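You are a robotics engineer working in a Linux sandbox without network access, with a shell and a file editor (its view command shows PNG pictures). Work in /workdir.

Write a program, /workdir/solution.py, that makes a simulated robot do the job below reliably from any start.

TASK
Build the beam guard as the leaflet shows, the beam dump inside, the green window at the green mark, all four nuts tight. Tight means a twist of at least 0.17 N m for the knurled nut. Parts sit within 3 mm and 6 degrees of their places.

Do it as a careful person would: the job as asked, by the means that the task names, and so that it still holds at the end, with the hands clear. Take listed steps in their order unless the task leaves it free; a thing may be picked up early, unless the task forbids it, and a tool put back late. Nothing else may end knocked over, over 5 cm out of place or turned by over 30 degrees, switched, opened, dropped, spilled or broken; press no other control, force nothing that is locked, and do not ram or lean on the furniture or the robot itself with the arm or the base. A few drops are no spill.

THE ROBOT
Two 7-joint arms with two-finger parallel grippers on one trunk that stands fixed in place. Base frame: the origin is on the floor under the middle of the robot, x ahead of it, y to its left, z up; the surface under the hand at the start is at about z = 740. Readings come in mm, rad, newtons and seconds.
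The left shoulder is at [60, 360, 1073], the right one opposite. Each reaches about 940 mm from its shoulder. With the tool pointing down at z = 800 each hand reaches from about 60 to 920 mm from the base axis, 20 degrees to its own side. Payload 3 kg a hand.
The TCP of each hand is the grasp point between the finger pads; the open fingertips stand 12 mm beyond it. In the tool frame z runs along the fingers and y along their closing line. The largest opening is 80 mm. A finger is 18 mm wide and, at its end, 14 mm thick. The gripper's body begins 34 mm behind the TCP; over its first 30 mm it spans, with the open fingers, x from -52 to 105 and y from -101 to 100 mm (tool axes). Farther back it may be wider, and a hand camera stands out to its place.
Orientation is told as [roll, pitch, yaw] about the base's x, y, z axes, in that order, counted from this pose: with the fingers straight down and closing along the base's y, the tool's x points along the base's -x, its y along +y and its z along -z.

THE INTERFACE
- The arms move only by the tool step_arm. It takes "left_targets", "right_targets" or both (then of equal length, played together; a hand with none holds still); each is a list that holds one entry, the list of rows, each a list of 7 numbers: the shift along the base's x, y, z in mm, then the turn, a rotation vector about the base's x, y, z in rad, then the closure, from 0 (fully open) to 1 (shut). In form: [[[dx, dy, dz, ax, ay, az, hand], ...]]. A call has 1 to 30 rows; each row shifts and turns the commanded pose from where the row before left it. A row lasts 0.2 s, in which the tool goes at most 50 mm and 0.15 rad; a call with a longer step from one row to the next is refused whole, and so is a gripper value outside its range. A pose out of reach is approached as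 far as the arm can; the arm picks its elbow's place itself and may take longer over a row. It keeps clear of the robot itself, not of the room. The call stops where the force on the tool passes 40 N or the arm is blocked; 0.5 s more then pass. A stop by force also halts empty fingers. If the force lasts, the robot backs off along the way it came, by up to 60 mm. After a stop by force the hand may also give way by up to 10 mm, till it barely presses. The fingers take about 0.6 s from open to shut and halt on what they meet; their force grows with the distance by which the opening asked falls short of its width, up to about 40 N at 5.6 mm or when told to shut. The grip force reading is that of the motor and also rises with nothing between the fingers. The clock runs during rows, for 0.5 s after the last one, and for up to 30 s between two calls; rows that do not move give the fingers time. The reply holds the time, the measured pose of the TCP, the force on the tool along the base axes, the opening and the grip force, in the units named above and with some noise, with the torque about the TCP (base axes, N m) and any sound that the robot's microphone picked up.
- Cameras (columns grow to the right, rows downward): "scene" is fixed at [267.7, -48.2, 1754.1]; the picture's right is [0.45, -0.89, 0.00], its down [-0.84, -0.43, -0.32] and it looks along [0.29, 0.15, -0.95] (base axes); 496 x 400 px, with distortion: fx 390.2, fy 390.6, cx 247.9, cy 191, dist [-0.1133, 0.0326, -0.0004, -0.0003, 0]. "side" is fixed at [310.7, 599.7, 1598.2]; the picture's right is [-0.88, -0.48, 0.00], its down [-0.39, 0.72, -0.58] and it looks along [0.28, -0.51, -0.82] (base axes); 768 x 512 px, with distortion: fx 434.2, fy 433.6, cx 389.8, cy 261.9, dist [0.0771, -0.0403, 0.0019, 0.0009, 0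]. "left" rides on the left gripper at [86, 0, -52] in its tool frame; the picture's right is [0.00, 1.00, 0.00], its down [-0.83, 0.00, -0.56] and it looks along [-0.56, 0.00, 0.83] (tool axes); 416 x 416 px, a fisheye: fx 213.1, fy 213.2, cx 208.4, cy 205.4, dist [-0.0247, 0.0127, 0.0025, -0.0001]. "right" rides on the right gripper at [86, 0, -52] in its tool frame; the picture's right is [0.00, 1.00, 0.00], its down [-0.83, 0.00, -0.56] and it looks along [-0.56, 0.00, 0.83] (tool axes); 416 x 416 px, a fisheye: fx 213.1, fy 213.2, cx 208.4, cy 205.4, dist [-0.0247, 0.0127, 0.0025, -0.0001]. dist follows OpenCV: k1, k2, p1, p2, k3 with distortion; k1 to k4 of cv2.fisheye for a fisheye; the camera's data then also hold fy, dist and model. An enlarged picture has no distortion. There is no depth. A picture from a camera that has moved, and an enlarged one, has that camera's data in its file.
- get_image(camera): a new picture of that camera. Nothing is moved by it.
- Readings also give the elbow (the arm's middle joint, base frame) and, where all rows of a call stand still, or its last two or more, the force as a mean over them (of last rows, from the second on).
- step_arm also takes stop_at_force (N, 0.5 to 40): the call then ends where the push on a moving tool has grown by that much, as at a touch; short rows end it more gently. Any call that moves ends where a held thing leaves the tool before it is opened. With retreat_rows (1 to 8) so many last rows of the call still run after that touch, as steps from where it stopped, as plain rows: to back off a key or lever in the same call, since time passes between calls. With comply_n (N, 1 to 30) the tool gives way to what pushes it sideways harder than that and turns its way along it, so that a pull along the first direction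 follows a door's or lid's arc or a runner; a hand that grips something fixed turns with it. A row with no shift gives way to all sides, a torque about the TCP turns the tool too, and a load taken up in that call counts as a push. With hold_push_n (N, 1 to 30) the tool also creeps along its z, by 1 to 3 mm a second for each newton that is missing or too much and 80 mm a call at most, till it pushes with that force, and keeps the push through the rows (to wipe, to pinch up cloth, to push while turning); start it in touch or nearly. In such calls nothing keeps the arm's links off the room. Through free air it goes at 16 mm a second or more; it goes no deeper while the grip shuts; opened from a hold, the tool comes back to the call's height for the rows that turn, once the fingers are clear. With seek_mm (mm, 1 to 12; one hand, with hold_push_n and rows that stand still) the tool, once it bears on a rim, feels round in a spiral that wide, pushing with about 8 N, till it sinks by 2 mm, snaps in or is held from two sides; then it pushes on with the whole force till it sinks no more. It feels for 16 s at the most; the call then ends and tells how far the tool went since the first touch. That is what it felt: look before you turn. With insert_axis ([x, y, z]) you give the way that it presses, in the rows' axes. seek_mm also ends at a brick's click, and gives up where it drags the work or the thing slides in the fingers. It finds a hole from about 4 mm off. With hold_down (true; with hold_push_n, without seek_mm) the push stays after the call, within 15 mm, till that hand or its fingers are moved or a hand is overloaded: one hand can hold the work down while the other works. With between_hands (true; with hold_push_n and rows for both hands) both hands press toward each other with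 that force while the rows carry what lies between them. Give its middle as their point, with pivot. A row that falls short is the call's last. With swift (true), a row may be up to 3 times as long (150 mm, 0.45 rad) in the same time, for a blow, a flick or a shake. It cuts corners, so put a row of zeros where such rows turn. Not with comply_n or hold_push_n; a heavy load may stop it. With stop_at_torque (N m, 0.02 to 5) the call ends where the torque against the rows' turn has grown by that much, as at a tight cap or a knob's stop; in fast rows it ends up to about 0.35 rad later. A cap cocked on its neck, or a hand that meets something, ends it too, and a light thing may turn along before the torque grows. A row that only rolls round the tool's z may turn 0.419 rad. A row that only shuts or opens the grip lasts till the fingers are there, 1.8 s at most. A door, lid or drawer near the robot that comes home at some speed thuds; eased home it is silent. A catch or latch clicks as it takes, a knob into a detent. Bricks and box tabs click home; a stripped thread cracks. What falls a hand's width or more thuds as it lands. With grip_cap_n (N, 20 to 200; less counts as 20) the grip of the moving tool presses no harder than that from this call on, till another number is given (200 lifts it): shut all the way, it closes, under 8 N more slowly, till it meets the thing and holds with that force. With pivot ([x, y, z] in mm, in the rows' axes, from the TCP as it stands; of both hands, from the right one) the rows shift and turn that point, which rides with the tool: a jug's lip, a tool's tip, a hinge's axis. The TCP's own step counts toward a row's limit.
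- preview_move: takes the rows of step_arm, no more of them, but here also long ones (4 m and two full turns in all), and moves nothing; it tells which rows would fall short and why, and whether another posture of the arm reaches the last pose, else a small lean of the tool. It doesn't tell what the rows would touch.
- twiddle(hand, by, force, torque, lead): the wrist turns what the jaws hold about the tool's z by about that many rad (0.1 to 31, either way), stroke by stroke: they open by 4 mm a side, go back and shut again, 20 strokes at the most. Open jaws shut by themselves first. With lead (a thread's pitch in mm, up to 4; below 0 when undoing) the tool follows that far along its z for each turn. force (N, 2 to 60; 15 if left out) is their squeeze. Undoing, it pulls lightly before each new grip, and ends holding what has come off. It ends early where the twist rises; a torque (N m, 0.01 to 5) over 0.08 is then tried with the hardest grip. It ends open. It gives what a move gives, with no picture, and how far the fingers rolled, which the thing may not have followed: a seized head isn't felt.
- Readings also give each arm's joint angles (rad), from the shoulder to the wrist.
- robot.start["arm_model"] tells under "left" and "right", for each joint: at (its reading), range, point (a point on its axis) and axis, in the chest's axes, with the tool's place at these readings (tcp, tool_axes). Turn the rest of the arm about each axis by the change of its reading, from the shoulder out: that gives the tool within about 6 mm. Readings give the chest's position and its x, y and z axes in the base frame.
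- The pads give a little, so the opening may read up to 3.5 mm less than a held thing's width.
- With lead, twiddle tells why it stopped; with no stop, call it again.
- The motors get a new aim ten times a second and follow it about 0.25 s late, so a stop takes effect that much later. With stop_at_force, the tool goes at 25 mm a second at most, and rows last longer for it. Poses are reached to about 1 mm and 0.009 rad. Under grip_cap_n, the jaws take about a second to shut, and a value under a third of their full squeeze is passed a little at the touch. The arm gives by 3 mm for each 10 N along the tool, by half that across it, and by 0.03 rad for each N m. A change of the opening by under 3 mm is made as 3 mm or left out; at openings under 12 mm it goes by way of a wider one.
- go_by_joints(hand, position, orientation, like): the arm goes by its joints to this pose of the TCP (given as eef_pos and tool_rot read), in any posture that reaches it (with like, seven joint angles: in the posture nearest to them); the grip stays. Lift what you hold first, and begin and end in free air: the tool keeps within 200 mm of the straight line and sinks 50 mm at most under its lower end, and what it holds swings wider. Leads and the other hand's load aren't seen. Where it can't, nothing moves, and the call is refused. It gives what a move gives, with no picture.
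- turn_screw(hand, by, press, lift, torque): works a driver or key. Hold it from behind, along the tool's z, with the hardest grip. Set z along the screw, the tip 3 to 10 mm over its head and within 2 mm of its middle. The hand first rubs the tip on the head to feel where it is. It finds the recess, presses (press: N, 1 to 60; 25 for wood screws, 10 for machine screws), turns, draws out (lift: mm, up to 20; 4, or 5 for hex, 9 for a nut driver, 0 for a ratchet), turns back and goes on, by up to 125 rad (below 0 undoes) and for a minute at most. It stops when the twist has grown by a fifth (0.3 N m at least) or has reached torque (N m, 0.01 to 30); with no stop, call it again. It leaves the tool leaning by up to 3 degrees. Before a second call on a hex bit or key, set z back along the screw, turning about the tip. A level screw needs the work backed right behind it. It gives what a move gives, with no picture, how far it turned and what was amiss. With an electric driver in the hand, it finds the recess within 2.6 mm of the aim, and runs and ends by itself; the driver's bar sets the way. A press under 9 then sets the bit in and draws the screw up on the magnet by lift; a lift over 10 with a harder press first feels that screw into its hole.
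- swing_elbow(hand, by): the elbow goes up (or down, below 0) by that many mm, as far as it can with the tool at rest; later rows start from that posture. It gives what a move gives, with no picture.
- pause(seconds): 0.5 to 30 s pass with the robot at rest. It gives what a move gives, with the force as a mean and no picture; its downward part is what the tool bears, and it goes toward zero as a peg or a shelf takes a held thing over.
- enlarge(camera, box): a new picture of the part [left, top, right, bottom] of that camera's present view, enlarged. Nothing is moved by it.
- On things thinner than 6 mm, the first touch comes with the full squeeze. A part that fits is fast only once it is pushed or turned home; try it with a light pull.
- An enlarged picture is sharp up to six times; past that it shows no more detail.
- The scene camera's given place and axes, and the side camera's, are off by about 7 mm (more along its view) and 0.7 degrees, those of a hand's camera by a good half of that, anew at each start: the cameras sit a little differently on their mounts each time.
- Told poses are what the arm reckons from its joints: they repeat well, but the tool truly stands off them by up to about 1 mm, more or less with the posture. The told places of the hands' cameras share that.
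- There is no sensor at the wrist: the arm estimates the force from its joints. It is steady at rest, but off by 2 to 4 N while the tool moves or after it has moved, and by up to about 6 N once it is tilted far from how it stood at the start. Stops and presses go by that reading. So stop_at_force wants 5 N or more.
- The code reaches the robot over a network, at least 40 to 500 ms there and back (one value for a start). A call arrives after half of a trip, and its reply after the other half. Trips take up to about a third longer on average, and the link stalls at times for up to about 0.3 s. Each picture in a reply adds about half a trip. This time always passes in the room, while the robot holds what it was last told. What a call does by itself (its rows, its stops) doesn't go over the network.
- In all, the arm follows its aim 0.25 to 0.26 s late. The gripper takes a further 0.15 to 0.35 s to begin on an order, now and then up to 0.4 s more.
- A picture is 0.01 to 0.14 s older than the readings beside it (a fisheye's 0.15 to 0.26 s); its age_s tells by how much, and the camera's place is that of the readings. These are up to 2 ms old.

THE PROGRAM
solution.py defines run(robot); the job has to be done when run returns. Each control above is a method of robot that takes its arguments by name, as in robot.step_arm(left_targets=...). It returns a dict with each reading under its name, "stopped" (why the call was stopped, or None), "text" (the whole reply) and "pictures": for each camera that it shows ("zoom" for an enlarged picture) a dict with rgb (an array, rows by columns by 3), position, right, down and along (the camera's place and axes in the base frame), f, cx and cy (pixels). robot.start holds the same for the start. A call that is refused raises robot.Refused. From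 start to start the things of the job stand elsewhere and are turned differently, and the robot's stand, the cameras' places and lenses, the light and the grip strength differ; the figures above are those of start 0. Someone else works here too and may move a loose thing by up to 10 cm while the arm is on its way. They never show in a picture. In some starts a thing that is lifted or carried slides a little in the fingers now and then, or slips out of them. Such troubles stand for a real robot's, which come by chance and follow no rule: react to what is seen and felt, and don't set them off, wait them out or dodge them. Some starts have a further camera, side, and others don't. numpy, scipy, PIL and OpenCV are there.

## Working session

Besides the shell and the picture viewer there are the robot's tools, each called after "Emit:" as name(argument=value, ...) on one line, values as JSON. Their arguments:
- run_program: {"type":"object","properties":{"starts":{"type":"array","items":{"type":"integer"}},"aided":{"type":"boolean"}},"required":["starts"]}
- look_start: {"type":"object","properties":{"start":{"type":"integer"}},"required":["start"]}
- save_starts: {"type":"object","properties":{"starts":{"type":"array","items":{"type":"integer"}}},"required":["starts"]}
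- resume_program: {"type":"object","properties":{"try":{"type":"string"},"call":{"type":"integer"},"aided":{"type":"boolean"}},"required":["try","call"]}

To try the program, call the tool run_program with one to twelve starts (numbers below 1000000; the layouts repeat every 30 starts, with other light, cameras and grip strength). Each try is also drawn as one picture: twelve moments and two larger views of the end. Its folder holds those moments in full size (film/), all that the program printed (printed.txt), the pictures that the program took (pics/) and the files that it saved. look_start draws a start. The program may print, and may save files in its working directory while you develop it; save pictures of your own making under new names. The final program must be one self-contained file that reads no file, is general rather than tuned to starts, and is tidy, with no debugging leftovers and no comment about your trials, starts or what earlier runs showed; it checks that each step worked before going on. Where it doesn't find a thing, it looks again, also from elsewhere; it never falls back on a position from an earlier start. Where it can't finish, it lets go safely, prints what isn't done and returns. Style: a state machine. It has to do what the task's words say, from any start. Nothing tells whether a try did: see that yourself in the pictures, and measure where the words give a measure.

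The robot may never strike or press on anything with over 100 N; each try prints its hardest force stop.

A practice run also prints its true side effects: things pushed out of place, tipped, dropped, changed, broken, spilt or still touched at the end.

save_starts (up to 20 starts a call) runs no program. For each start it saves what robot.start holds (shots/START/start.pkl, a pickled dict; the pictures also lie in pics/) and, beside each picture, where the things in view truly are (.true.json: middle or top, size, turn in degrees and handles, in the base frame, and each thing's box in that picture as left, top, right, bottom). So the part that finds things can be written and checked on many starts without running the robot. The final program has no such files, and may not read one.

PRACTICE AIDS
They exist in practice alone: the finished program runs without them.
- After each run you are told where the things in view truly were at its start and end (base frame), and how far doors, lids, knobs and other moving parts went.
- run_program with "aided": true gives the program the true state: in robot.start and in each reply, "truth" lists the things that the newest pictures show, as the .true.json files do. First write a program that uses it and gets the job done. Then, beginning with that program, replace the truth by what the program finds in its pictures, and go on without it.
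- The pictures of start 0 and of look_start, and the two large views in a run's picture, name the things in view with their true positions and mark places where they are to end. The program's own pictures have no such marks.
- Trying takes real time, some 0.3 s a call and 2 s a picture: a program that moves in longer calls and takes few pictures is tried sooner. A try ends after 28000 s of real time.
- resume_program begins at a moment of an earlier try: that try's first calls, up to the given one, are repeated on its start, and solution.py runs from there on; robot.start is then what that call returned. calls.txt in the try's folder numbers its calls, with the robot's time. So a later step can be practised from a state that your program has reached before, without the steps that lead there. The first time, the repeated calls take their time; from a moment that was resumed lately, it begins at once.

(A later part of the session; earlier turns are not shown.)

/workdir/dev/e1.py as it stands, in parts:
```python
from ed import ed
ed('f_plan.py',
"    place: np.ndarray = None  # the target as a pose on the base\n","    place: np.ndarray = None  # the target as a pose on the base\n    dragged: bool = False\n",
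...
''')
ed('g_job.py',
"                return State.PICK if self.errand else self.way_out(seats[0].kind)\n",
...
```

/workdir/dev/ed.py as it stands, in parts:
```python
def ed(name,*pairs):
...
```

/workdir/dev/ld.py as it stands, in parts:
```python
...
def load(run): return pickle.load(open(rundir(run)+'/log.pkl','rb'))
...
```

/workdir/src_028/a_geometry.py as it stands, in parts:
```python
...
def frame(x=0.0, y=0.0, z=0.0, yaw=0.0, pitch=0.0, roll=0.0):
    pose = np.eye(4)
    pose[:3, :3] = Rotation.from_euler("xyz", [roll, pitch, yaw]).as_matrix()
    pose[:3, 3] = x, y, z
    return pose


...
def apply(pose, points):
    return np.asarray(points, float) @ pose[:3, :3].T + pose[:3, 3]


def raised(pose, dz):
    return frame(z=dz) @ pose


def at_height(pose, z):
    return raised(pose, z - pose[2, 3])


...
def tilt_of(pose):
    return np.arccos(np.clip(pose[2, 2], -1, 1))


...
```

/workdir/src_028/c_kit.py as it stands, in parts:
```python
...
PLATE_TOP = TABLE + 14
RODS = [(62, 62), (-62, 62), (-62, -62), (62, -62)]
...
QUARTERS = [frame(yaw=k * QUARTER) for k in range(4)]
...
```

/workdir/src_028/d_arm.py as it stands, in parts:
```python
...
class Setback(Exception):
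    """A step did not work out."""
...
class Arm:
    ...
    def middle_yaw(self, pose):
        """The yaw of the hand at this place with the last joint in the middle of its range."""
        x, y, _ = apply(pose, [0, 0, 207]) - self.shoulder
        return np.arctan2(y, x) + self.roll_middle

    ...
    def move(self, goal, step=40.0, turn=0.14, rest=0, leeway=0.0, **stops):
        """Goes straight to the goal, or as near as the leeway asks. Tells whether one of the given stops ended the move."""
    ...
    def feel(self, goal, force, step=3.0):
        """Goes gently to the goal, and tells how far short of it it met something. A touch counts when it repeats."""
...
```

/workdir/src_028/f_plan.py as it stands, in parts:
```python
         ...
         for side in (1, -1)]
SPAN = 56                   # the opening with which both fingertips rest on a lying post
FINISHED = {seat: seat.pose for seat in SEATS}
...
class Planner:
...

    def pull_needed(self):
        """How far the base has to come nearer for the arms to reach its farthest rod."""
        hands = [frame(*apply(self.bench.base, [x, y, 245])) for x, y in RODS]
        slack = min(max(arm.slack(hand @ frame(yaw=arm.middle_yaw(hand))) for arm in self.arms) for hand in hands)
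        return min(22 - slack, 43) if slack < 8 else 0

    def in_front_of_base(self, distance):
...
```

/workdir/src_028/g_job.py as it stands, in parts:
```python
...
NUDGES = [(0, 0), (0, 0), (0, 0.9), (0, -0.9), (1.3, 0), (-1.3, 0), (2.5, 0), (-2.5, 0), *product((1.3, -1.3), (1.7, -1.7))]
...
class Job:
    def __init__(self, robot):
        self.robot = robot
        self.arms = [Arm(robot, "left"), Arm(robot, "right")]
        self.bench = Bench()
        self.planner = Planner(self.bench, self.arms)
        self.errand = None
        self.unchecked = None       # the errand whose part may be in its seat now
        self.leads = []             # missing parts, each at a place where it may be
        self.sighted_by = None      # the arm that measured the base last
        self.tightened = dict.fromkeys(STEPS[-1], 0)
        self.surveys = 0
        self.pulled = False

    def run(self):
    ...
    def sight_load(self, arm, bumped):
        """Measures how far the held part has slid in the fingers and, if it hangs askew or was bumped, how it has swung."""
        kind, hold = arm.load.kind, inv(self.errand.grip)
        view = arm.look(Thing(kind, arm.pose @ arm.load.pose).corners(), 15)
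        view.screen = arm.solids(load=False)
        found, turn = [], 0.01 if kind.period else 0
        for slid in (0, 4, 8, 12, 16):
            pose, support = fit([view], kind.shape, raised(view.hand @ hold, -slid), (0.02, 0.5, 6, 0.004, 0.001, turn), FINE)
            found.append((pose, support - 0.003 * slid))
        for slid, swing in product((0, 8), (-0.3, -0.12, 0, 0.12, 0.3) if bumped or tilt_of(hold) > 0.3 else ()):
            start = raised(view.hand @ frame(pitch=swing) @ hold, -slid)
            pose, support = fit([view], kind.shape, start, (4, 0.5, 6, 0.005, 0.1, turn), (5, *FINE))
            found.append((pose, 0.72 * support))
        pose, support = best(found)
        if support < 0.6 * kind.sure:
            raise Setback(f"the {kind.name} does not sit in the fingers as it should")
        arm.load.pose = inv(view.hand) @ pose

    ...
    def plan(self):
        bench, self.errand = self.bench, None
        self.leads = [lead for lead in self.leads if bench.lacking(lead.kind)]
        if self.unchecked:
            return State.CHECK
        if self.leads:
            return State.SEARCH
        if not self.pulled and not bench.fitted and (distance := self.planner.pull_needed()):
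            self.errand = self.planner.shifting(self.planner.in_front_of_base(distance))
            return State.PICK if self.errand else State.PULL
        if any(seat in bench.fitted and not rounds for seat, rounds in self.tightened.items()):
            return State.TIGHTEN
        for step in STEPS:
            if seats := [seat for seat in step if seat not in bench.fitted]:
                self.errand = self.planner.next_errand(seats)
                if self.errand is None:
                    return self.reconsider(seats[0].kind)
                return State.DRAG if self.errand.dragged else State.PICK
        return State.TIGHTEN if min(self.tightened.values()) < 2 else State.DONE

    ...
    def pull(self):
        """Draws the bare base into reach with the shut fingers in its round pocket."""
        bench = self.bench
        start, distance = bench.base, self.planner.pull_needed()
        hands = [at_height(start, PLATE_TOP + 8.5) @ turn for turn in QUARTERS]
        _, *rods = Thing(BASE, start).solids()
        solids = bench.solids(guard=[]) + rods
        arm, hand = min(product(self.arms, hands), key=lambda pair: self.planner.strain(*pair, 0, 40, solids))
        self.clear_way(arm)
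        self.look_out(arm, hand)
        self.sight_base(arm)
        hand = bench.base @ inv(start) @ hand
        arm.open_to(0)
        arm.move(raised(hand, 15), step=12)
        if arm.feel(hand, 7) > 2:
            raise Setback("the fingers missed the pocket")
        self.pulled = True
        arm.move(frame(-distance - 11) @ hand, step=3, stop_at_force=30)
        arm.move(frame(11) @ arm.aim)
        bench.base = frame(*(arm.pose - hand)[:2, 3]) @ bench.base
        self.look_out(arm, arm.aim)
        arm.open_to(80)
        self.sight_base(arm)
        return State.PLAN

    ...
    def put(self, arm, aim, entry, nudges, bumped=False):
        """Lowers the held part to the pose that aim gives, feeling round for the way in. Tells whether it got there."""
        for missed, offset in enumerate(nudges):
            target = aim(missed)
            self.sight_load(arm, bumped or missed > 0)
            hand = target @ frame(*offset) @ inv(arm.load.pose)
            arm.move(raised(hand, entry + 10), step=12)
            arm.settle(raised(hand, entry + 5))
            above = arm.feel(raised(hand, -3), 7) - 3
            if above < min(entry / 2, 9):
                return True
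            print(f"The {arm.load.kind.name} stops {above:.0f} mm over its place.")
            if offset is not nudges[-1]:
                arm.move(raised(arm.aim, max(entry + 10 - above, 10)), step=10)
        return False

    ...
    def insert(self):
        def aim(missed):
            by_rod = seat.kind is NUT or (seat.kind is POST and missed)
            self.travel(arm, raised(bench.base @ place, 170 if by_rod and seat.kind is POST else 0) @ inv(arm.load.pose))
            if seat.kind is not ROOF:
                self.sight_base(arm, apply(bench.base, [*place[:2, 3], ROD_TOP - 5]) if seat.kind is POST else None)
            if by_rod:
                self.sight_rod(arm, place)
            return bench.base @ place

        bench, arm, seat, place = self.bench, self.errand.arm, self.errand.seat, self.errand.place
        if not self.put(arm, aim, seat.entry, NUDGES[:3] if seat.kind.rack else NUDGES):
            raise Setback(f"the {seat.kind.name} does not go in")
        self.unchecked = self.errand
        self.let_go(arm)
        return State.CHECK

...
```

```bash
cd /workdir/dev && python3 - <<'E'
from ed import ed
ed('g_job.py',
'''        """Measures how far the held part has slid in the fingers and, if it hangs askew or was bumped, how it has swung."""''',
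'''        """Measures how far the held part has slid in the fingers and, if it hangs askew or was bumped, how it has swung.
        A pane is seen edge on, which does not show a swing."""''',
'''        for slid, swing in product((0, 8), (-0.3, -0.12, 0, 0.12, 0.3) if bumped or tilt_of(hold) > 0.3 else ()):
''','''        swung = (bumped or tilt_of(hold) > 0.3) and not kind.rack
        for slid, swing in product((0, 8), (-0.3, -0.12, 0, 0.12, 0.3) if swung else ()):
''',
'''        """Lowers the held part to the pose that aim gives, feeling round for the way in. Tells whether it got there."""
''','''        """Lowers the held part to the pose that aim gives, feeling round for the way in. Tells whether it got there, or for
        a pane, far enough into its slots to slide home."""
''',
'''            if above < min(entry / 2, 9):''','''            if above < (0.65 * entry if arm.load.kind.rack else min(entry / 2, 9)):''',
'NUDGES[:3] if seat.kind.rack else NUDGES','NUDGES[:1] if seat.kind.rack else NUDGES',
'''        self.surveys = 0
        self.pulled = False
''','''        self.surveys = 0
        self.pulls = []             # where the base stood before each pull
''',
'''        if not self.pulled and not bench.fitted and (distance := self.planner.pull_needed()):''',
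'''        if len(self.pulls) < 4 and not bench.fitted and (distance := self.planner.pull_needed(self.pulls)):''',
'''start, distance = bench.base, self.planner.pull_needed()
        hands = [at_height(start, PLATE_TOP + 8.5) @ turn for turn in QUARTERS]''',
'''start, distance = bench.base, self.planner.pull_needed(self.pulls)
        hands = [at_height(start, PLATE_TOP + 3.5) @ turn for turn in QUARTERS]''',
'''        arm.move(raised(hand, 15), step=12)
        if arm.feel(hand, 7) > 2:
            raise Setback("the fingers missed the pocket")
        self.pulled = True
        arm.move(frame(-distance - 11) @ hand, step=3, stop_at_force=30)
        arm.move(frame(11) @ arm.aim)
''','''        arm.move(raised(hand, 20), step=12)
        self.pulls.append(bench.base)
        if arm.feel(hand, 7) > 6:
            raise Setback("the fingers missed the pocket")
        arm.move(frame(-distance - 10) @ hand, step=3, stop_at_force=30)
        arm.move(frame(9, 0, 6) @ arm.aim)
''')
ed('f_plan.py',
'''    def pull_needed(self):
        """How far the base has to come nearer for the arms to reach its farthest rod."""
        hands = [frame(*apply(self.bench.base, [x, y, 245])) for x, y in RODS]
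        slack = min(max(arm.slack(hand @ frame(yaw=arm.middle_yaw(hand))) for arm in self.arms) for hand in hands)
        return min(22 - slack, 43) if slack < 8 else 0
''','''    def pull_needed(self, earlier):
        """How far the base has to come nearer for the arms to reach its farthest rod, within MOST_PULL of where it stood."""
        base = self.bench.base
        hands = [frame(*apply(base, [x, y, 245])) for x, y in RODS]
        slack = min(max(arm.slack(hand @ frame(yaw=arm.middle_yaw(hand))) for arm in self.arms) for hand in hands)
        allowed = MOST_PULL - (earlier[0][0, 3] - base[0, 3] if earlier else 0)
        return min(22 - slack, allowed) if slack < 8 < allowed else 0
''',
'''SPAN = 56 ''','''MOST_PULL = 42              # how far the base may be drawn from its place
SPAN = 56 ''')
E
grep -n "pulled\|pull_needed" ../src/*.py t42.py; grep -h "guard base" ../runs/020_start42/printed.txt; grep "base base" ../runs/020_start42/notes.txt ../runs/026_start132/notes.txt | awk 'NR<=2' | cut -c1-140; for r in 020_start42 026_start132; do grep -A4 "== PULL" ../runs/$r/notes.txt | cut -c1-100; done
```

```text
../src/f_plan.py:208:    def pull_needed(self, earlier):
../src/g_job.py:244:        if len(self.pulls) < 4 and not bench.fitted and (distance := self.planner.pull_needed(self.pulls)):
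../src/g_job.py:268:        start, distance = bench.base, self.planner.pull_needed(self.pulls)
../src/x_ex.py:13:    e=robot.pause(seconds=.5); j.surveys=1; j.pulled=True
t42.py:11:    P=Planner(B,arms); out=[]; pulled=False; worst=0
t42.py:16:        if not B.fitted and not pulled and (d:=P.pull_needed()):
t42.py:18:            if not e: B.base=frame(-d)@B.base; pulled=True; out.append('PULL')
../runs/020_start42/notes.txt:130 283    base base 0.76 [729.83 -41.33 753.76  -0.    -2.61] d [ 0.05  0.43 -0.24 -0.07]
../runs/020_start42/notes.txt:139 304    base base 0.79 [684.41 -43.49 754.04  -0.    -2.82] d [-0.63 -1.32  0.04 -0.21]
125 271 == PULL
130 283    base base 0.76 [729.83 -41.33 753.76  -0.    -2.61] d [ 0.05  0.43 -0.24 -0.07]
133 292    feel 0.0 [-1.   1.  -0.5]
139 304    base base 0.79 [684.41 -43.49 754.04  -0.    -2.82] d [-0.63 -1.32  0.04 -0.21]
139 304 == PICK beam dump left [742.18 106.92 776.34   0.     0.   -90.  ] -> [684.41 -43.49 784.04 
125 204 == PULL
130 214    base base 0.82 [729.62 -40.98 754.05   0.    -2.89] d [ 0.07 -0.14  0.05 -0.09]
133 221    feel 0.0 [-1.3  0.9  2.2]
139 231    base base 0.85 [686.57 -40.88 753.46   0.    -2.87] d [-0.2  -0.49 -0.54  0.02]
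139 231 == PICK beam dump left [741.31 106.8  777.34   0.    -0.   -90.  ] -> [686.57 -40.88 783.46 
```

```bash
cd /workdir && sed -i 's/j.pulled=True/j.pulls=[b.base]*4/' src/x_ex.py && sh mk.sh z_dev.py 0
```

```text
(no output)
```

Emit:
run_program(starts=[162,166,174,175,176,177,178,179,192,196,222,226])

```text
start 162: the program ran to its end; ended at 1814 s after 1138 calls; force stops 0; side effects: none; picture: runs/029_start162/film.png
truly, at the start (base frame, mm): guard base middle [730.0, -42.0, 809.0], turned -3.0 degrees; beam dump middle [741.0, 107.0, 758.0], turned 6.0 degrees; guard panel middle [716.0, -238.0, 798.0], turned -79.0 degrees; guard panel middle [592.0, -262.0, 798.0], turned -79.0 degrees; guard panel middle [675.0, -246.0, 798.0], turned -79.0 degrees; laser window middle [633.0, -254.0, 798.0], turned -79.0 degrees; slotted post middle [488.0, -153.0, 795.0], turned 106.0 degrees; slotted post middle [433.0, -27.0, 795.0], turned -79.0 degrees; slotted post middle [496.0, -294.0, 795.0], turned 84.0 degrees; slotted post middle [578.0, 53.0, 795.0], turned -145.0 degrees; guard roof middle [583.0, 219.0, 755.0], turned 21.0 degrees; knurled nut middle [440.0, 92.0, 747.0], turned -5.0 degrees; knurled nut middle [599.0, -13.0, 747.0], turned -77.0 degrees; knurled nut middle [437.0, -103.0, 747.0], turned -106.0 degrees; knurled nut middle [593.0, -74.0, 747.0], turned -150.0 degrees; panel rack middle [654.0, -250.0, 753.0], turned -79.0 degrees
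truly, at the end (base frame, mm): guard base middle [687.0, -43.0, 809.0], turned -2.0 degrees; beam dump middle [687.0, -43.0, 766.0], turned 124.0 degrees; guard panel middle [689.0, 19.0, 806.0], turned 178.0 degrees; guard panel middle [624.0, -41.0, 806.0], turned -92.0 degrees; guard panel middle [749.0, -45.0, 806.0], turned -92.0 degrees; laser window middle [685.0, -104.0, 806.0], turned 178.0 degrees; slotted post middle [627.0, 22.0, 804.0], turned 88.0 degrees; slotted post middle [622.0, -102.0, 804.0], turned -2.0 degrees; slotted post middle [751.0, 17.0, 804.0], turned 89.0 degrees; slotted post middle [747.0, -107.0, 804.0], turned 88.0 degrees; guard roof middle [687.0, -43.0, 874.0], turned -3.0 degrees; knurled nut middle [622.0, -102.0, 871.0], turned 156.0 degrees; knurled nut middle [751.0, 17.0, 871.0], turned -180.0 degrees; knurled nut middle [627.0, 22.0, 871.0], turned -42.0 degrees; knurled nut middle [746.0, -107.0, 871.0], turned -17.0 degrees; spacer sleeve middle [490.0, -580.0, 761.0], turned -90.0 degrees
The nut is not where it was seen.
SET_DOWN: the nut has slipped out
The nut stops 8 mm over its place.
The beam guard is built and its nuts are tight.

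start 166: the program ran to its end; ended at 1752 s after 1021 calls; force stops 0; side effects: none; picture: runs/029_start166/film.png
truly, at the start (base frame, mm): guard base middle [550.0, -156.0, 809.0], turned 86.0 degrees; beam dump middle [638.0, -5.0, 758.0], turned -134.0 degrees; guard panel middle [704.0, -344.0, 798.0], turned -92.0 degrees; guard panel middle [578.0, -339.0, 798.0], turned -92.0 degrees; guard panel middle [662.0, -343.0, 798.0], turned -92.0 degrees; laser window middle [620.0, -341.0, 798.0], turned -92.0 degrees; slotted post middle [441.0, -321.0, 795.0], turned -22.0 degrees; slotted post middle [372.0, -375.0, 795.0], turned -150.0 degrees; slotted post middle [498.0, -309.0, 795.0], turned -84.0 degrees; slotted post middle [538.0, -18.0, 795.0], turned -59.0 degrees; guard roof middle [433.0, 139.0, 755.0], turned -46.0 degrees; knurled nut middle [409.0, -33.0, 755.0], turned -91.0 degrees; knurled nut middle [356.0, -177.0, 747.0], turned 105.0 degrees; knurled nut middle [418.0, -239.0, 747.0], turned -71.0 degrees; knurled nut middle [362.0, -324.0, 747.0], turned 99.0 degrees; guard leaflet middle [843.0, -166.0, 873.0], turned -90.0 degrees
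truly, at the end (base frame, mm): guard base middle [548.0, -155.0, 809.0], turned 86.0 degrees; beam dump middle [549.0, -155.0, 766.0], turned 177.0 degrees; guard panel middle [487.0, -151.0, 806.0], turned 87.0 degrees; guard panel middle [553.0, -93.0, 806.0], turned 176.0 degrees; guard panel middle [544.0, -216.0, 806.0], turned 176.0 degrees; laser window middle [611.0, -157.0, 806.0], turned -93.0 degrees; slotted post middle [490.0, -89.0, 804.0], turned -4.0 degrees; slotted post middle [483.0, -213.0, 804.0], turned -93.0 degrees; slotted post middle [606.0, -221.0, 804.0], turned 176.0 degrees; slotted post middle [614.0, -97.0, 804.0], turned -94.0 degrees; guard roof middle [548.0, -154.0, 874.0], turned -94.0 degrees; knurled nut middle [606.0, -221.0, 871.0], turned 127.0 degrees; knurled nut middle [490.0, -89.0, 871.0], turned -146.0 degrees; knurled nut middle [614.0, -97.0, 871.0], turned 94.0 degrees; knurled nut middle [483.0, -213.0, 871.0], turned -92.0 degrees; spacer sleeve middle [390.0, -680.0, 761.0], turned -90.0 degrees
SET_DOWN: the nut has slipped out
The beam guard is built and its nuts are tight.

start 174: the program ran to its end; ended at 1829 s after 1016 calls; force stops 0; side effects: none; picture: runs/029_start174/film.png
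truly, at the start (base frame, mm): guard base middle [492.0, -112.0, 809.0], turned -89.0 degrees; beam dump middle [622.0, 94.0, 758.0], turned -10.0 degrees; guard panel middle [586.0, -299.0, 798.0], turned -94.0 degrees; guard panel middle [460.0, -289.0, 798.0], turned -94.0 degrees; guard panel middle [544.0, -296.0, 798.0], turned -94.0 degrees; laser window middle [502.0, -293.0, 798.0], turned -94.0 degrees; slotted post middle [370.0, -385.0, 795.0], turned 123.0 degrees; slotted post middle [288.0, 0.0, 795.0], turned 108.0 degrees; slotted post middle [314.0, -380.0, 795.0], turned -106.0 degrees; slotted post middle [557.0, 67.0, 795.0], turned -122.0 degrees; guard roof middle [400.0, 153.0, 755.0], turned -129.0 degrees; knurled nut middle [362.0, -17.0, 755.0], turned -90.0 degrees; knurled nut middle [362.0, -59.0, 755.0], turned -90.0 degrees; knurled nut middle [309.0, -119.0, 747.0], turned 157.0 degrees; knurled nut middle [398.0, -283.0, 747.0], turned 110.0 degrees; end stop middle [517.0, -480.0, 767.0], turned 0.0 degrees
truly, at the end (base frame, mm): guard base middle [492.0, -112.0, 809.0], turned -89.0 degrees; beam dump middle [492.0, -111.0, 766.0], turned -84.0 degrees; guard panel middle [490.0, -50.0, 806.0], turned -179.0 degrees; guard panel middle [554.0, -109.0, 806.0], turned -89.0 degrees; guard panel middle [492.0, -174.0, 806.0], turned -179.0 degrees; laser window middle [430.0, -110.0, 806.0], turned -89.0 degrees; slotted post middle [431.0, -175.0, 804.0], turned 91.0 degrees; slotted post middle [555.0, -173.0, 804.0], turned 1.0 degrees; slotted post middle [553.0, -49.0, 804.0], turned -88.0 degrees; slotted post middle [429.0, -51.0, 804.0], turned 0.0 degrees; guard roof middle [492.0, -111.0, 874.0], turned 91.0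 degrees; knurled nut middle [555.0, -173.0, 871.0], turned -82.0 degrees; knurled nut middle [553.0, -49.0, 871.0], turned 20.0 degrees; knurled nut middle [429.0, -51.0, 871.0], turned 92.0 degrees; knurled nut middle [431.0, -175.0, 871.0], turned -35.0 degrees; vee block middle [463.0, -569.0, 762.0], turned 0.0 degrees
The nut is not where it was seen.
The beam guard is built and its nuts are tight.

start 175: the program ran to its end; ended at 1971 s after 1030 calls; force stops 0; side effects: none; picture: runs/029_start175/film.png
truly, at the start (base frame, mm): guard base middle [560.0, -35.0, 809.0], turned -100.0 degrees; beam dump middle [718.0, 54.0, 758.0], turned 33.0 degrees; guard panel middle [691.0, -240.0, 798.0], turned -88.0 degrees; guard panel middle [565.0, -244.0, 798.0], turned -88.0 degrees; guard panel middle [649.0, -241.0, 798.0], turned -88.0 degrees; laser window middle [607.0, -242.0, 798.0], turned -88.0 degrees; slotted post middle [695.0, -57.0, 795.0], turned 169.0 degrees; slotted post middle [498.0, -319.0, 795.0], turned 14.0 degrees; slotted post middle [421.0, -314.0, 795.0], turned -140.0 degrees; slotted post middle [466.0, 181.0, 795.0], turned -151.0 degrees; guard roof middle [604.0, 218.0, 755.0], turned 78.0 degrees; knurled nut middle [391.0, 142.0, 747.0], turned -133.0 degrees; knurled nut middle [365.0, 85.0, 747.0], turned 161.0 degrees; knurled nut middle [333.0, -6.0, 747.0], turned 152.0 degrees; knurled nut middle [444.0, -220.0, 747.0], turned 59.0 degrees; panel rack middle [628.0, -242.0, 753.0], turned -88.0 degrees
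truly, at the end (base frame, mm): guard base middle [559.0, -35.0, 809.0], turned -100.0 degrees; beam dump middle [559.0, -35.0, 766.0], turned 53.0 degrees; guard panel middle [571.0, 26.0, 806.0], turned 170.0 degrees; guard panel middle [548.0, -95.0, 806.0], turned 170.0 degrees; guard panel middle [620.0, -45.0, 806.0], turned -100.0 degrees; laser window middle [499.0, -23.0, 806.0], turned -100.0 degrees; slotted post middle [609.0, -106.0, 804.0], turned 170.0 degrees; slotted post middle [487.0, -85.0, 804.0], turned -10.0 degrees; slotted post middle [631.0, 15.0, 804.0], turned 170.0 degrees; slotted post middle [509.0, 37.0, 804.0], turned -99.0 degrees; guard roof middle [559.0, -34.0, 874.0], turned -10.0 degrees; knurled nut middle [609.0, -106.0, 871.0], turned -117.0 degrees; knurled nut middle [509.0, 37.0, 871.0], turned 36.0 degrees; knurled nut middle [631.0, 16.0, 871.0], turned 74.0 degrees; knurled nut middle [487.0, -85.0, 871.0], turned 57.0 degrees; spacer sleeve middle [390.0, -580.0, 761.0], turned -90.0 degrees
PICK: the post has slipped out
The nut stops 8 mm over its place.
The beam guard is built and its nuts are tight.

start 176: the program ran to its end; ended at 1486 s after 951 calls; force stops 0; side effects: none; picture: runs/029_start176/film.png
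truly, at the start (base frame, mm): guard base middle [570.0, -76.0, 809.0], turned -1.0 degrees; beam dump middle [648.0, 140.0, 758.0], turned -55.0 degrees; guard panel middle [636.0, -284.0, 798.0], turned -103.0 degrees; guard panel middle [514.0, -255.0, 798.0], turned -103.0 degrees; guard panel middle [596.0, -274.0, 798.0], turned -103.0 degrees; laser window middle [555.0, -264.0, 798.0], turned -103.0 degrees; slotted post middle [570.0, -394.0, 795.0], turned -74.0 degrees; slotted post middle [361.0, -288.0, 795.0], turned -170.0 degrees; slotted post middle [443.0, -290.0, 795.0], turned -52.0 degrees; slotted post middle [637.0, 211.0, 795.0], turned 1.0 degrees; guard roof middle [494.0, 162.0, 755.0], turned 138.0 degrees; knurled nut middle [346.0, 120.0, 747.0], turned 164.0 degrees; knurled nut middle [446.0, -69.0, 747.0], turned -22.0 degrees; knurled nut middle [344.0, -119.0, 747.0], turned 128.0 degrees; knurled nut middle [373.0, -200.0, 747.0], turned 109.0 degrees; panel rack middle [575.0, -269.0, 753.0], turned -103.0 degrees
truly, at the end (base frame, mm): guard base middle [570.0, -76.0, 809.0], turned -1.0 degrees; beam dump middle [570.0, -77.0, 766.0], turned -101.0 degrees; guard panel middle [508.0, -75.0, 806.0], turned -91.0 degrees; guard panel middle [572.0, -15.0, 806.0], turned 178.0 degrees; guard panel middle [632.0, -77.0, 806.0], turned -91.0 degrees; laser window middle [569.0, -139.0, 806.0], turned 179.0 degrees; slotted post middle [507.0, -137.0, 804.0], turned -91.0 degrees; slotted post middle [633.0, -16.0, 804.0], turned 180.0 degrees; slotted post middle [631.0, -140.0, 804.0], turned -90.0 degrees; slotted post middle [510.0, -13.0, 804.0], turned -1.0 degrees; guard roof middle [569.0, -77.0, 874.0], turned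 -91.0 degrees; knurled nut middle [631.0, -139.0, 871.0], turned -17.0 degrees; knurled nut middle [507.0, -137.0, 871.0], turned -53.0 degrees; knurled nut middle [509.0, -13.0, 871.0], turned -177.0 degrees; knurled nut middle [633.0, -16.0, 871.0], turned 169.0 degrees; spacer sleeve middle [390.0, -630.0, 761.0], turned -90.0 degrees
The beam guard is built and its nuts are tight.

start 177: the program ran to its end; ended at 2504 s after 1299 calls; force stops 0; side effects: none; picture: runs/029_start177/film.png
truly, at the start (base frame, mm): guard base middle [557.0, 20.0, 809.0], turned -90.0 degrees; beam dump middle [709.0, 58.0, 758.0], turned -59.0 degrees; guard panel middle [658.0, -230.0, 798.0], turned -100.0 degrees; guard panel middle [533.0, -209.0, 798.0], turned -100.0 degrees; guard panel middle [616.0, -223.0, 798.0], turned -100.0 degrees; laser window middle [575.0, -216.0, 798.0], turned -100.0 degrees; slotted post middle [441.0, -307.0, 795.0], turned -127.0 degrees; slotted post middle [345.0, -91.0, 795.0], turned 58.0 degrees; slotted post middle [393.0, -170.0, 795.0], turned 11.0 degrees; slotted post middle [692.0, 184.0, 795.0], turned 145.0 degrees; guard roof middle [521.0, 264.0, 755.0], turned -9.0 degrees; knurled nut middle [364.0, 185.0, 747.0], turned -65.0 degrees; knurled nut middle [450.0, 137.0, 747.0], turned -2.0 degrees; knurled nut middle [353.0, 47.0, 747.0], turned 39.0 degrees; knurled nut middle [441.0, -109.0, 747.0], turned 65.0 degrees; panel rack middle [595.0, -220.0, 753.0], turned -100.0 degrees
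truly, at the end (base frame, mm): guard base middle [556.0, 20.0, 809.0], turned -90.0 degrees; beam dump middle [556.0, 20.0, 766.0], turned -179.0 degrees; guard panel middle [557.0, 83.0, 806.0], turned 180.0 degrees; guard panel middle [555.0, -41.0, 806.0], turned -180.0 degrees; guard panel middle [618.0, 20.0, 806.0], turned -90.0 degrees; laser window middle [494.0, 21.0, 806.0], turned -91.0 degrees; slotted post middle [617.0, -42.0, 804.0], turned 179.0 degrees; slotted post middle [618.0, 82.0, 804.0], turned -1.0 degrees; slotted post middle [494.0, 83.0, 804.0], turned 1.0 degrees; slotted post middle [493.0, -41.0, 804.0], turned -179.0 degrees; guard roof middle [556.0, 20.0, 874.0], turned 0.0 degrees; knurled nut middle [494.0, 82.0, 871.0], turned 146.0 degrees; knurled nut middle [617.0, -42.0, 871.0], turned 106.0 degrees; knurled nut middle [493.0, -42.0, 871.0], turned -80.0 degrees; knurled nut middle [618.0, 82.0, 871.0], turned 28.0 degrees; spacer sleeve middle [390.0, -570.0, 761.0], turned -90.0 degrees
INSERT: the beam dump has slipped out
solution.py:1275: UserWarning: Gimbal lock detected. Setting third angle to zero since it is not possible to uniquely determine all angles.
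  state = getattr(self, state.name.lower())()
PICK: the beam dump has slipped out
SET_DOWN: the beam dump has slipped out
INSERT: the post has slipped out
The nut stops 9 mm over its place.
The nut stops 10 mm over its place.
The nut stops 9 mm over its place.
The nut is not where it was seen.
The beam guard is built and its nuts are tight.

start 178: the program ran to its end; ended at 1514 s after 924 calls; force stops 0; side effects: none; picture: runs/029_start178/film.png
truly, at the start (base frame, mm): guard base middle [549.0, -42.0, 809.0], turned 86.0 degrees; beam dump middle [543.0, 95.0, 758.0], turned -89.0 degrees; guard panel middle [650.0, -233.0, 798.0], turned -84.0 degrees; guard panel middle [525.0, -246.0, 798.0], turned -84.0 degrees; guard panel middle [609.0, -237.0, 798.0], turned -84.0 degrees; laser window middle [567.0, -241.0, 798.0], turned -84.0 degrees; slotted post middle [415.0, -271.0, 795.0], turned 76.0 degrees; slotted post middle [356.0, -283.0, 795.0], turned -98.0 degrees; slotted post middle [399.0, -362.0, 795.0], turned 48.0 degrees; slotted post middle [621.0, 265.0, 795.0], turned 141.0 degrees; guard roof middle [494.0, 219.0, 755.0], turned -178.0 degrees; knurled nut middle [286.0, 131.0, 747.0], turned 169.0 degrees; knurled nut middle [309.0, -34.0, 747.0], turned 58.0 degrees; knurled nut middle [408.0, -69.0, 755.0], turned -88.0 degrees; knurled nut middle [342.0, -140.0, 747.0], turned 65.0 degrees; end stop middle [517.0, -430.0, 767.0], turned 0.0 degrees
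truly, at the end (base frame, mm): guard base middle [548.0, -42.0, 809.0], turned 85.0 degrees; beam dump middle [548.0, -43.0, 766.0], turned -79.0 degrees; guard panel middle [542.0, -104.0, 806.0], turned -5.0 degrees; guard panel middle [554.0, 20.0, 806.0], turned -5.0 degrees; guard panel middle [486.0, -37.0, 806.0], turned -95.0 degrees; laser window middle [610.0, -48.0, 806.0], turned -95.0 degrees; slotted post middle [615.0, 14.0, 804.0], turned 175.0 degrees; slotted post middle [492.0, 25.0, 804.0], turned -95.0 degrees; slotted post middle [604.0, -109.0, 804.0], turned 84.0 degrees; slotted post middle [480.0, -98.0, 804.0], turned -6.0 degrees; guard roof middle [549.0, -41.0, 874.0], turned 85.0 degrees; knurled nut middle [604.0, -109.0, 871.0], turned -45.0 degrees; knurled nut middle [492.0, 25.0, 871.0], turned 92.0 degrees; knurled nut middle [615.0, 14.0, 871.0], turned 111.0 degrees; knurled nut middle [480.0, -98.0, 871.0], turned -85.0 degrees; spacer sleeve middle [340.0, -580.0, 761.0], turned -90.0 degrees
The beam guard is built and its nuts are tight.

start 179: the program ran to its end; ended at 1560 s after 712 calls; force stops 0; side effects: none; picture: runs/029_start179/film.png
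truly, at the start (base frame, mm): guard base middle [611.0, -95.0, 809.0], turned -99.0 degrees; beam dump middle [668.0, 68.0, 758.0], turned 105.0 degrees; guard panel middle [703.0, -315.0, 798.0], turned -94.0 degrees; guard panel middle [577.0, -306.0, 798.0], turned -94.0 degrees; guard panel middle [661.0, -312.0, 798.0], turned -94.0 degrees; laser window middle [619.0, -309.0, 798.0], turned -94.0 degrees; slotted post middle [444.0, -289.0, 795.0], turned -172.0 degrees; slotted post middle [618.0, -419.0, 795.0], turned -30.0 degrees; slotted post middle [449.0, -370.0, 795.0], turned -142.0 degrees; slotted post middle [701.0, 129.0, 795.0], turned 56.0 degrees; guard roof middle [524.0, 126.0, 755.0], turned -1.0 degrees; knurled nut middle [394.0, 73.0, 747.0], turned -168.0 degrees; knurled nut middle [458.0, -83.0, 755.0], turned -113.0 degrees; knurled nut middle [391.0, -80.0, 747.0], turned 175.0 degrees; knurled nut middle [473.0, -238.0, 747.0], turned 136.0 degrees; end stop middle [617.0, -480.0, 767.0], turned 0.0 degrees
truly, at the end (base frame, mm): guard base middle [611.0, -95.0, 809.0], turned -99.0 degrees; beam dump middle [612.0, -95.0, 766.0], turned 170.0 degrees; guard panel middle [622.0, -34.0, 806.0], turned 170.0 degrees; guard panel middle [602.0, -156.0, 806.0], turned 170.0 degrees; guard panel middle [673.0, -105.0, 806.0], turned -99.0 degrees; laser window middle [504.0, -245.0, 742.0], turned -92.0 degrees; slotted post middle [683.0, -45.0, 804.0], turned 80.0 degrees; slotted post middle [540.0, -147.0, 804.0], turned -99.0 degrees; slotted post middle [662.0, -167.0, 804.0], turned 81.0 degrees; slotted post middle [561.0, -24.0, 804.0], turned 81.0 degrees; guard roof middle [524.0, 126.0, 755.0], turned -1.0 degrees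; knurled nut middle [394.0, 73.0, 747.0], turned -168.0 degrees; knurled nut middle [458.0, -83.0, 755.0], turned -113.0 degrees; knurled nut middle [391.0, -80.0, 747.0], turned 175.0 degrees; knurled nut middle [426.0, -235.0, 747.0], turned 148.0 degrees; spacer sleeve middle [440.0, -630.0, 761.0], turned -90.0 degrees
INSERT: the green window has slipped out
PLAN: no green window is to be had
PLAN: no green window is to be had
The green window is not where it was seen.
PLAN: no green window is to be had
PLAN: no green window is to be had
PLAN: no green window is to be had
The green window is not where it was seen.
PLAN: no green window is to be had
PLAN: no green window is to be had
Not done: green window not fitted, roof not fitted, nut not fitted, nut not fitted, nut not fitted, nut not fitted

start 192: the program ran to its end; ended at 2005 s after 1104 calls; force stops 0; side effects: none; picture: runs/029_start192/film.png
truly, at the start (base frame, mm): guard base middle [730.0, -42.0, 809.0], turned -3.0 degrees; beam dump middle [741.0, 107.0, 758.0], turned 6.0 degrees; guard panel middle [716.0, -238.0, 798.0], turned -79.0 degrees; guard panel middle [592.0, -262.0, 798.0], turned -79.0 degrees; guard panel middle [675.0, -246.0, 798.0], turned -79.0 degrees; laser window middle [633.0, -254.0, 798.0], turned -79.0 degrees; slotted post middle [488.0, -153.0, 795.0], turned 106.0 degrees; slotted post middle [433.0, -27.0, 795.0], turned -79.0 degrees; slotted post middle [496.0, -294.0, 795.0], turned 84.0 degrees; slotted post middle [578.0, 53.0, 795.0], turned -145.0 degrees; guard roof middle [583.0, 219.0, 755.0], turned 21.0 degrees; knurled nut middle [440.0, 92.0, 747.0], turned -5.0 degrees; knurled nut middle [599.0, -13.0, 747.0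], turned -77.0 degrees; knurled nut middle [437.0, -103.0, 747.0], turned -106.0 degrees; knurled nut middle [593.0, -74.0, 747.0], turned -150.0 degrees; panel rack middle [654.0, -250.0, 753.0], turned -79.0 degrees
truly, at the end (base frame, mm): guard base middle [687.0, -43.0, 809.0], turned -3.0 degrees; beam dump middle [687.0, -43.0, 766.0], turned 123.0 degrees; guard panel middle [691.0, 19.0, 806.0], turned 177.0 degrees; guard panel middle [626.0, -41.0, 806.0], turned -93.0 degrees; guard panel middle [750.0, -46.0, 806.0], turned -93.0 degrees; laser window middle [685.0, -105.0, 806.0], turned 178.0 degrees; slotted post middle [629.0, 22.0, 804.0], turned 177.0 degrees; slotted post middle [623.0, -102.0, 804.0], turned -93.0 degrees; slotted post middle [752.0, 16.0, 804.0], turned 88.0 degrees; slotted post middle [746.0, -107.0, 804.0], turned -2.0 degrees; guard roof middle [688.0, -42.0, 874.0], turned -3.0 degrees; knurled nut middle [623.0, -102.0, 871.0], turned 149.0 degrees; knurled nut middle [752.0, 16.0, 871.0], turned -92.0 degrees; knurled nut middle [628.0, 22.0, 871.0], turned -49.0 degrees; knurled nut middle [746.0, -107.0, 871.0], turned 160.0 degrees; spacer sleeve middle [490.0, -580.0, 761.0], turned -90.0 degrees
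SET_DOWN: the post has slipped out
INSERT: the post has slipped out
The nut stops 6 mm over its place.
The beam guard is built and its nuts are tight.

start 196: the program ran to its end; ended at 1838 s after 1014 calls; force stops 0; side effects: none; picture: runs/029_start196/film.png
truly, at the start (base frame, mm): guard base middle [550.0, -156.0, 809.0], turned 86.0 degrees; beam dump middle [638.0, -5.0, 758.0], turned -134.0 degrees; guard panel middle [704.0, -344.0, 798.0], turned -92.0 degrees; guard panel middle [578.0, -339.0, 798.0], turned -92.0 degrees; guard panel middle [662.0, -343.0, 798.0], turned -92.0 degrees; laser window middle [620.0, -341.0, 798.0], turned -92.0 degrees; slotted post middle [441.0, -321.0, 795.0], turned -22.0 degrees; slotted post middle [372.0, -375.0, 795.0], turned -150.0 degrees; slotted post middle [498.0, -309.0, 795.0], turned -84.0 degrees; slotted post middle [538.0, -18.0, 795.0], turned -59.0 degrees; guard roof middle [433.0, 139.0, 755.0], turned -46.0 degrees; knurled nut middle [409.0, -33.0, 755.0], turned -91.0 degrees; knurled nut middle [356.0, -177.0, 747.0], turned 105.0 degrees; knurled nut middle [418.0, -239.0, 747.0], turned -71.0 degrees; knurled nut middle [362.0, -324.0, 747.0], turned 99.0 degrees; nut board middle [408.0, -96.0, 747.0], turned -91.0 degrees
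truly, at the end (base frame, mm): guard base middle [549.0, -157.0, 809.0], turned 86.0 degrees; beam dump middle [549.0, -156.0, 766.0], turned -108.0 degrees; guard panel middle [543.0, -218.0, 806.0], turned -4.0 degrees; guard panel middle [553.0, -95.0, 806.0], turned -4.0 degrees; guard panel middle [486.0, -153.0, 806.0], turned -94.0 degrees; laser window middle [611.0, -160.0, 806.0], turned -94.0 degrees; slotted post middle [491.0, -91.0, 804.0], turned -5.0 degrees; slotted post middle [483.0, -214.0, 804.0], turned 177.0 degrees; slotted post middle [606.0, -223.0, 804.0], turned -94.0 degrees; slotted post middle [615.0, -99.0, 804.0], turned -3.0 degrees; guard roof middle [550.0, -156.0, 874.0], turned -94.0 degrees; knurled nut middle [607.0, -223.0, 871.0], turned -83.0 degrees; knurled nut middle [483.0, -215.0, 871.0], turned 111.0 degrees; knurled nut middle [491.0, -91.0, 871.0], turned -9.0 degrees; knurled nut middle [615.0, -99.0, 871.0], turned -165.0 degrees; spacer sleeve middle [390.0, -680.0, 761.0], turned -90.0 degrees
PICK: the post has slipped out
The nut stops 9 mm over its place.
The nut stops 9 mm over its place.
The nut stops 9 mm over its place.
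The beam guard is built and its nuts are tight.

start 222: the program ran to its end; ended at 1780 s after 1090 calls; force stops 0; side effects: none; picture: runs/029_start222/film.png
truly, at the start (base frame, mm): guard base middle [730.0, -42.0, 809.0], turned -3.0 degrees; beam dump middle [741.0, 107.0, 758.0], turned 6.0 degrees; guard panel middle [716.0, -238.0, 798.0], turned -79.0 degrees; guard panel middle [592.0, -262.0, 798.0], turned -79.0 degrees; guard panel middle [675.0, -246.0, 798.0], turned -79.0 degrees; laser window middle [633.0, -254.0, 798.0], turned -79.0 degrees; slotted post middle [488.0, -153.0, 795.0], turned 106.0 degrees; slotted post middle [433.0, -27.0, 795.0], turned -79.0 degrees; slotted post middle [496.0, -294.0, 795.0], turned 84.0 degrees; slotted post middle [578.0, 53.0, 795.0], turned -145.0 degrees; guard roof middle [583.0, 219.0, 755.0], turned 21.0 degrees; knurled nut middle [440.0, 92.0, 747.0], turned -5.0 degrees; knurled nut middle [599.0, -13.0, 747.0], turned -77.0 degrees; knurled nut middle [437.0, -103.0, 747.0], turned -106.0 degrees; knurled nut middle [593.0, -74.0, 747.0], turned -150.0 degrees; panel rack middle [654.0, -250.0, 753.0], turned -79.0 degrees
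truly, at the end (base frame, mm): guard base middle [690.0, -43.0, 809.0], turned -3.0 degrees; beam dump middle [690.0, -43.0, 766.0], turned 122.0 degrees; guard panel middle [694.0, 19.0, 806.0], turned 176.0 degrees; guard panel middle [628.0, -39.0, 806.0], turned -94.0 degrees; guard panel middle [751.0, -46.0, 806.0], turned -93.0 degrees; laser window middle [687.0, -105.0, 806.0], turned 177.0 degrees; slotted post middle [632.0, 22.0, 804.0], turned 177.0 degrees; slotted post middle [624.0, -101.0, 804.0], turned -94.0 degrees; slotted post middle [755.0, 15.0, 804.0], turned 87.0 degrees; slotted post middle [748.0, -109.0, 804.0], turned 87.0 degrees; guard roof middle [690.0, -43.0, 874.0], turned -3.0 degrees; knurled nut middle [624.0, -101.0, 871.0], turned 137.0 degrees; knurled nut middle [755.0, 15.0, 871.0], turned -69.0 degrees; knurled nut middle [632.0, 23.0, 871.0], turned -61.0 degrees; knurled nut middle [748.0, -108.0, 871.0], turned 156.0 degrees; spacer sleeve middle [490.0, -580.0, 761.0], turned -90.0 degrees
The nut stops 8 mm over its place.
The beam guard is built and its nuts are tight.

start 226: the program ran to its end; ended at 1645 s after 930 calls; force stops 0; side effects: none; picture: runs/029_start226/film.png
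truly, at the start (base frame, mm): guard base middle [550.0, -156.0, 809.0], turned 86.0 degrees; beam dump middle [638.0, -5.0, 758.0], turned -134.0 degrees; guard panel middle [704.0, -344.0, 798.0], turned -92.0 degrees; guard panel middle [578.0, -339.0, 798.0], turned -92.0 degrees; guard panel middle [662.0, -343.0, 798.0], turned -92.0 degrees; laser window middle [620.0, -341.0, 798.0], turned -92.0 degrees; slotted post middle [441.0, -321.0, 795.0], turned -22.0 degrees; slotted post middle [372.0, -375.0, 795.0], turned -150.0 degrees; slotted post middle [498.0, -309.0, 795.0], turned -84.0 degrees; slotted post middle [538.0, -18.0, 795.0], turned -59.0 degrees; guard roof middle [433.0, 139.0, 755.0], turned -46.0 degrees; knurled nut middle [409.0, -33.0, 755.0], turned -91.0 degrees; knurled nut middle [356.0, -177.0, 747.0], turned 105.0 degrees; knurled nut middle [418.0, -239.0, 747.0], turned -71.0 degrees; knurled nut middle [362.0, -324.0, 747.0], turned 99.0 degrees; end stop middle [567.0, -530.0, 767.0], turned 0.0 degrees
truly, at the end (base frame, mm): guard base middle [549.0, -155.0, 809.0], turned 87.0 degrees; beam dump middle [549.0, -155.0, 766.0], turned -107.0 degrees; guard panel middle [546.0, -217.0, 806.0], turned -3.0 degrees; guard panel middle [487.0, -152.0, 806.0], turned -94.0 degrees; guard panel middle [553.0, -93.0, 806.0], turned -3.0 degrees; laser window middle [612.0, -159.0, 806.0], turned -93.0 degrees; slotted post middle [491.0, -90.0, 804.0], turned 87.0 degrees; slotted post middle [484.0, -213.0, 804.0], turned 178.0 degrees; slotted post middle [608.0, -220.0, 804.0], turned -94.0 degrees; slotted post middle [615.0, -97.0, 804.0], turned -3.0 degrees; guard roof middle [549.0, -155.0, 874.0], turned -93.0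 degrees; knurled nut middle [608.0, -221.0, 871.0], turned 127.0 degrees; knurled nut middle [491.0, -90.0, 871.0], turned -142.0 degrees; knurled nut middle [484.0, -214.0, 871.0], turned -138.0 degrees; knurled nut middle [615.0, -97.0, 871.0], turned -84.0 degrees; spacer sleeve middle [390.0, -680.0, 761.0], turned -90.0 degrees
The beam guard is built and its nuts are tight.
```

```bash
cd /workdir; ls; wc -l src/*.py; cat mk.sh; ls runs | tail -15
```

```text
dev
mk.sh
mont.py
pics
runs
shots
solution.py
src
src_017
src_018
src_020
src_026
src_028
start0
tmp
  123 src/a_geometry.py
  229 src/b_vision.py
  200 src/c_kit.py
  173 src/d_arm.py
  287 src/e_bench.py
  220 src/f_plan.py
  490 src/g_job.py
   12 src/w_ex.py
   20 src/x_ex.py
   21 src/y_ex.py
   89 src/z_dev.py
 1864 total
cd /workdir/src; cat a_*.py b_*.py c_*.py d_*.py e_*.py f_*.py g_*.py $1 | sed "s/^MODE=0/MODE=${2:-0}/" > ../solution.py; python3 -c "import sys; sys.path.insert(0,'/workdir'); import solution"
028_start171
028_start172
028_start173
029_start162
029_start166
029_start174
029_start175
029_start176
029_start177
029_start178
029_start179
029_start192
029_start196
029_start222
029_start226
```

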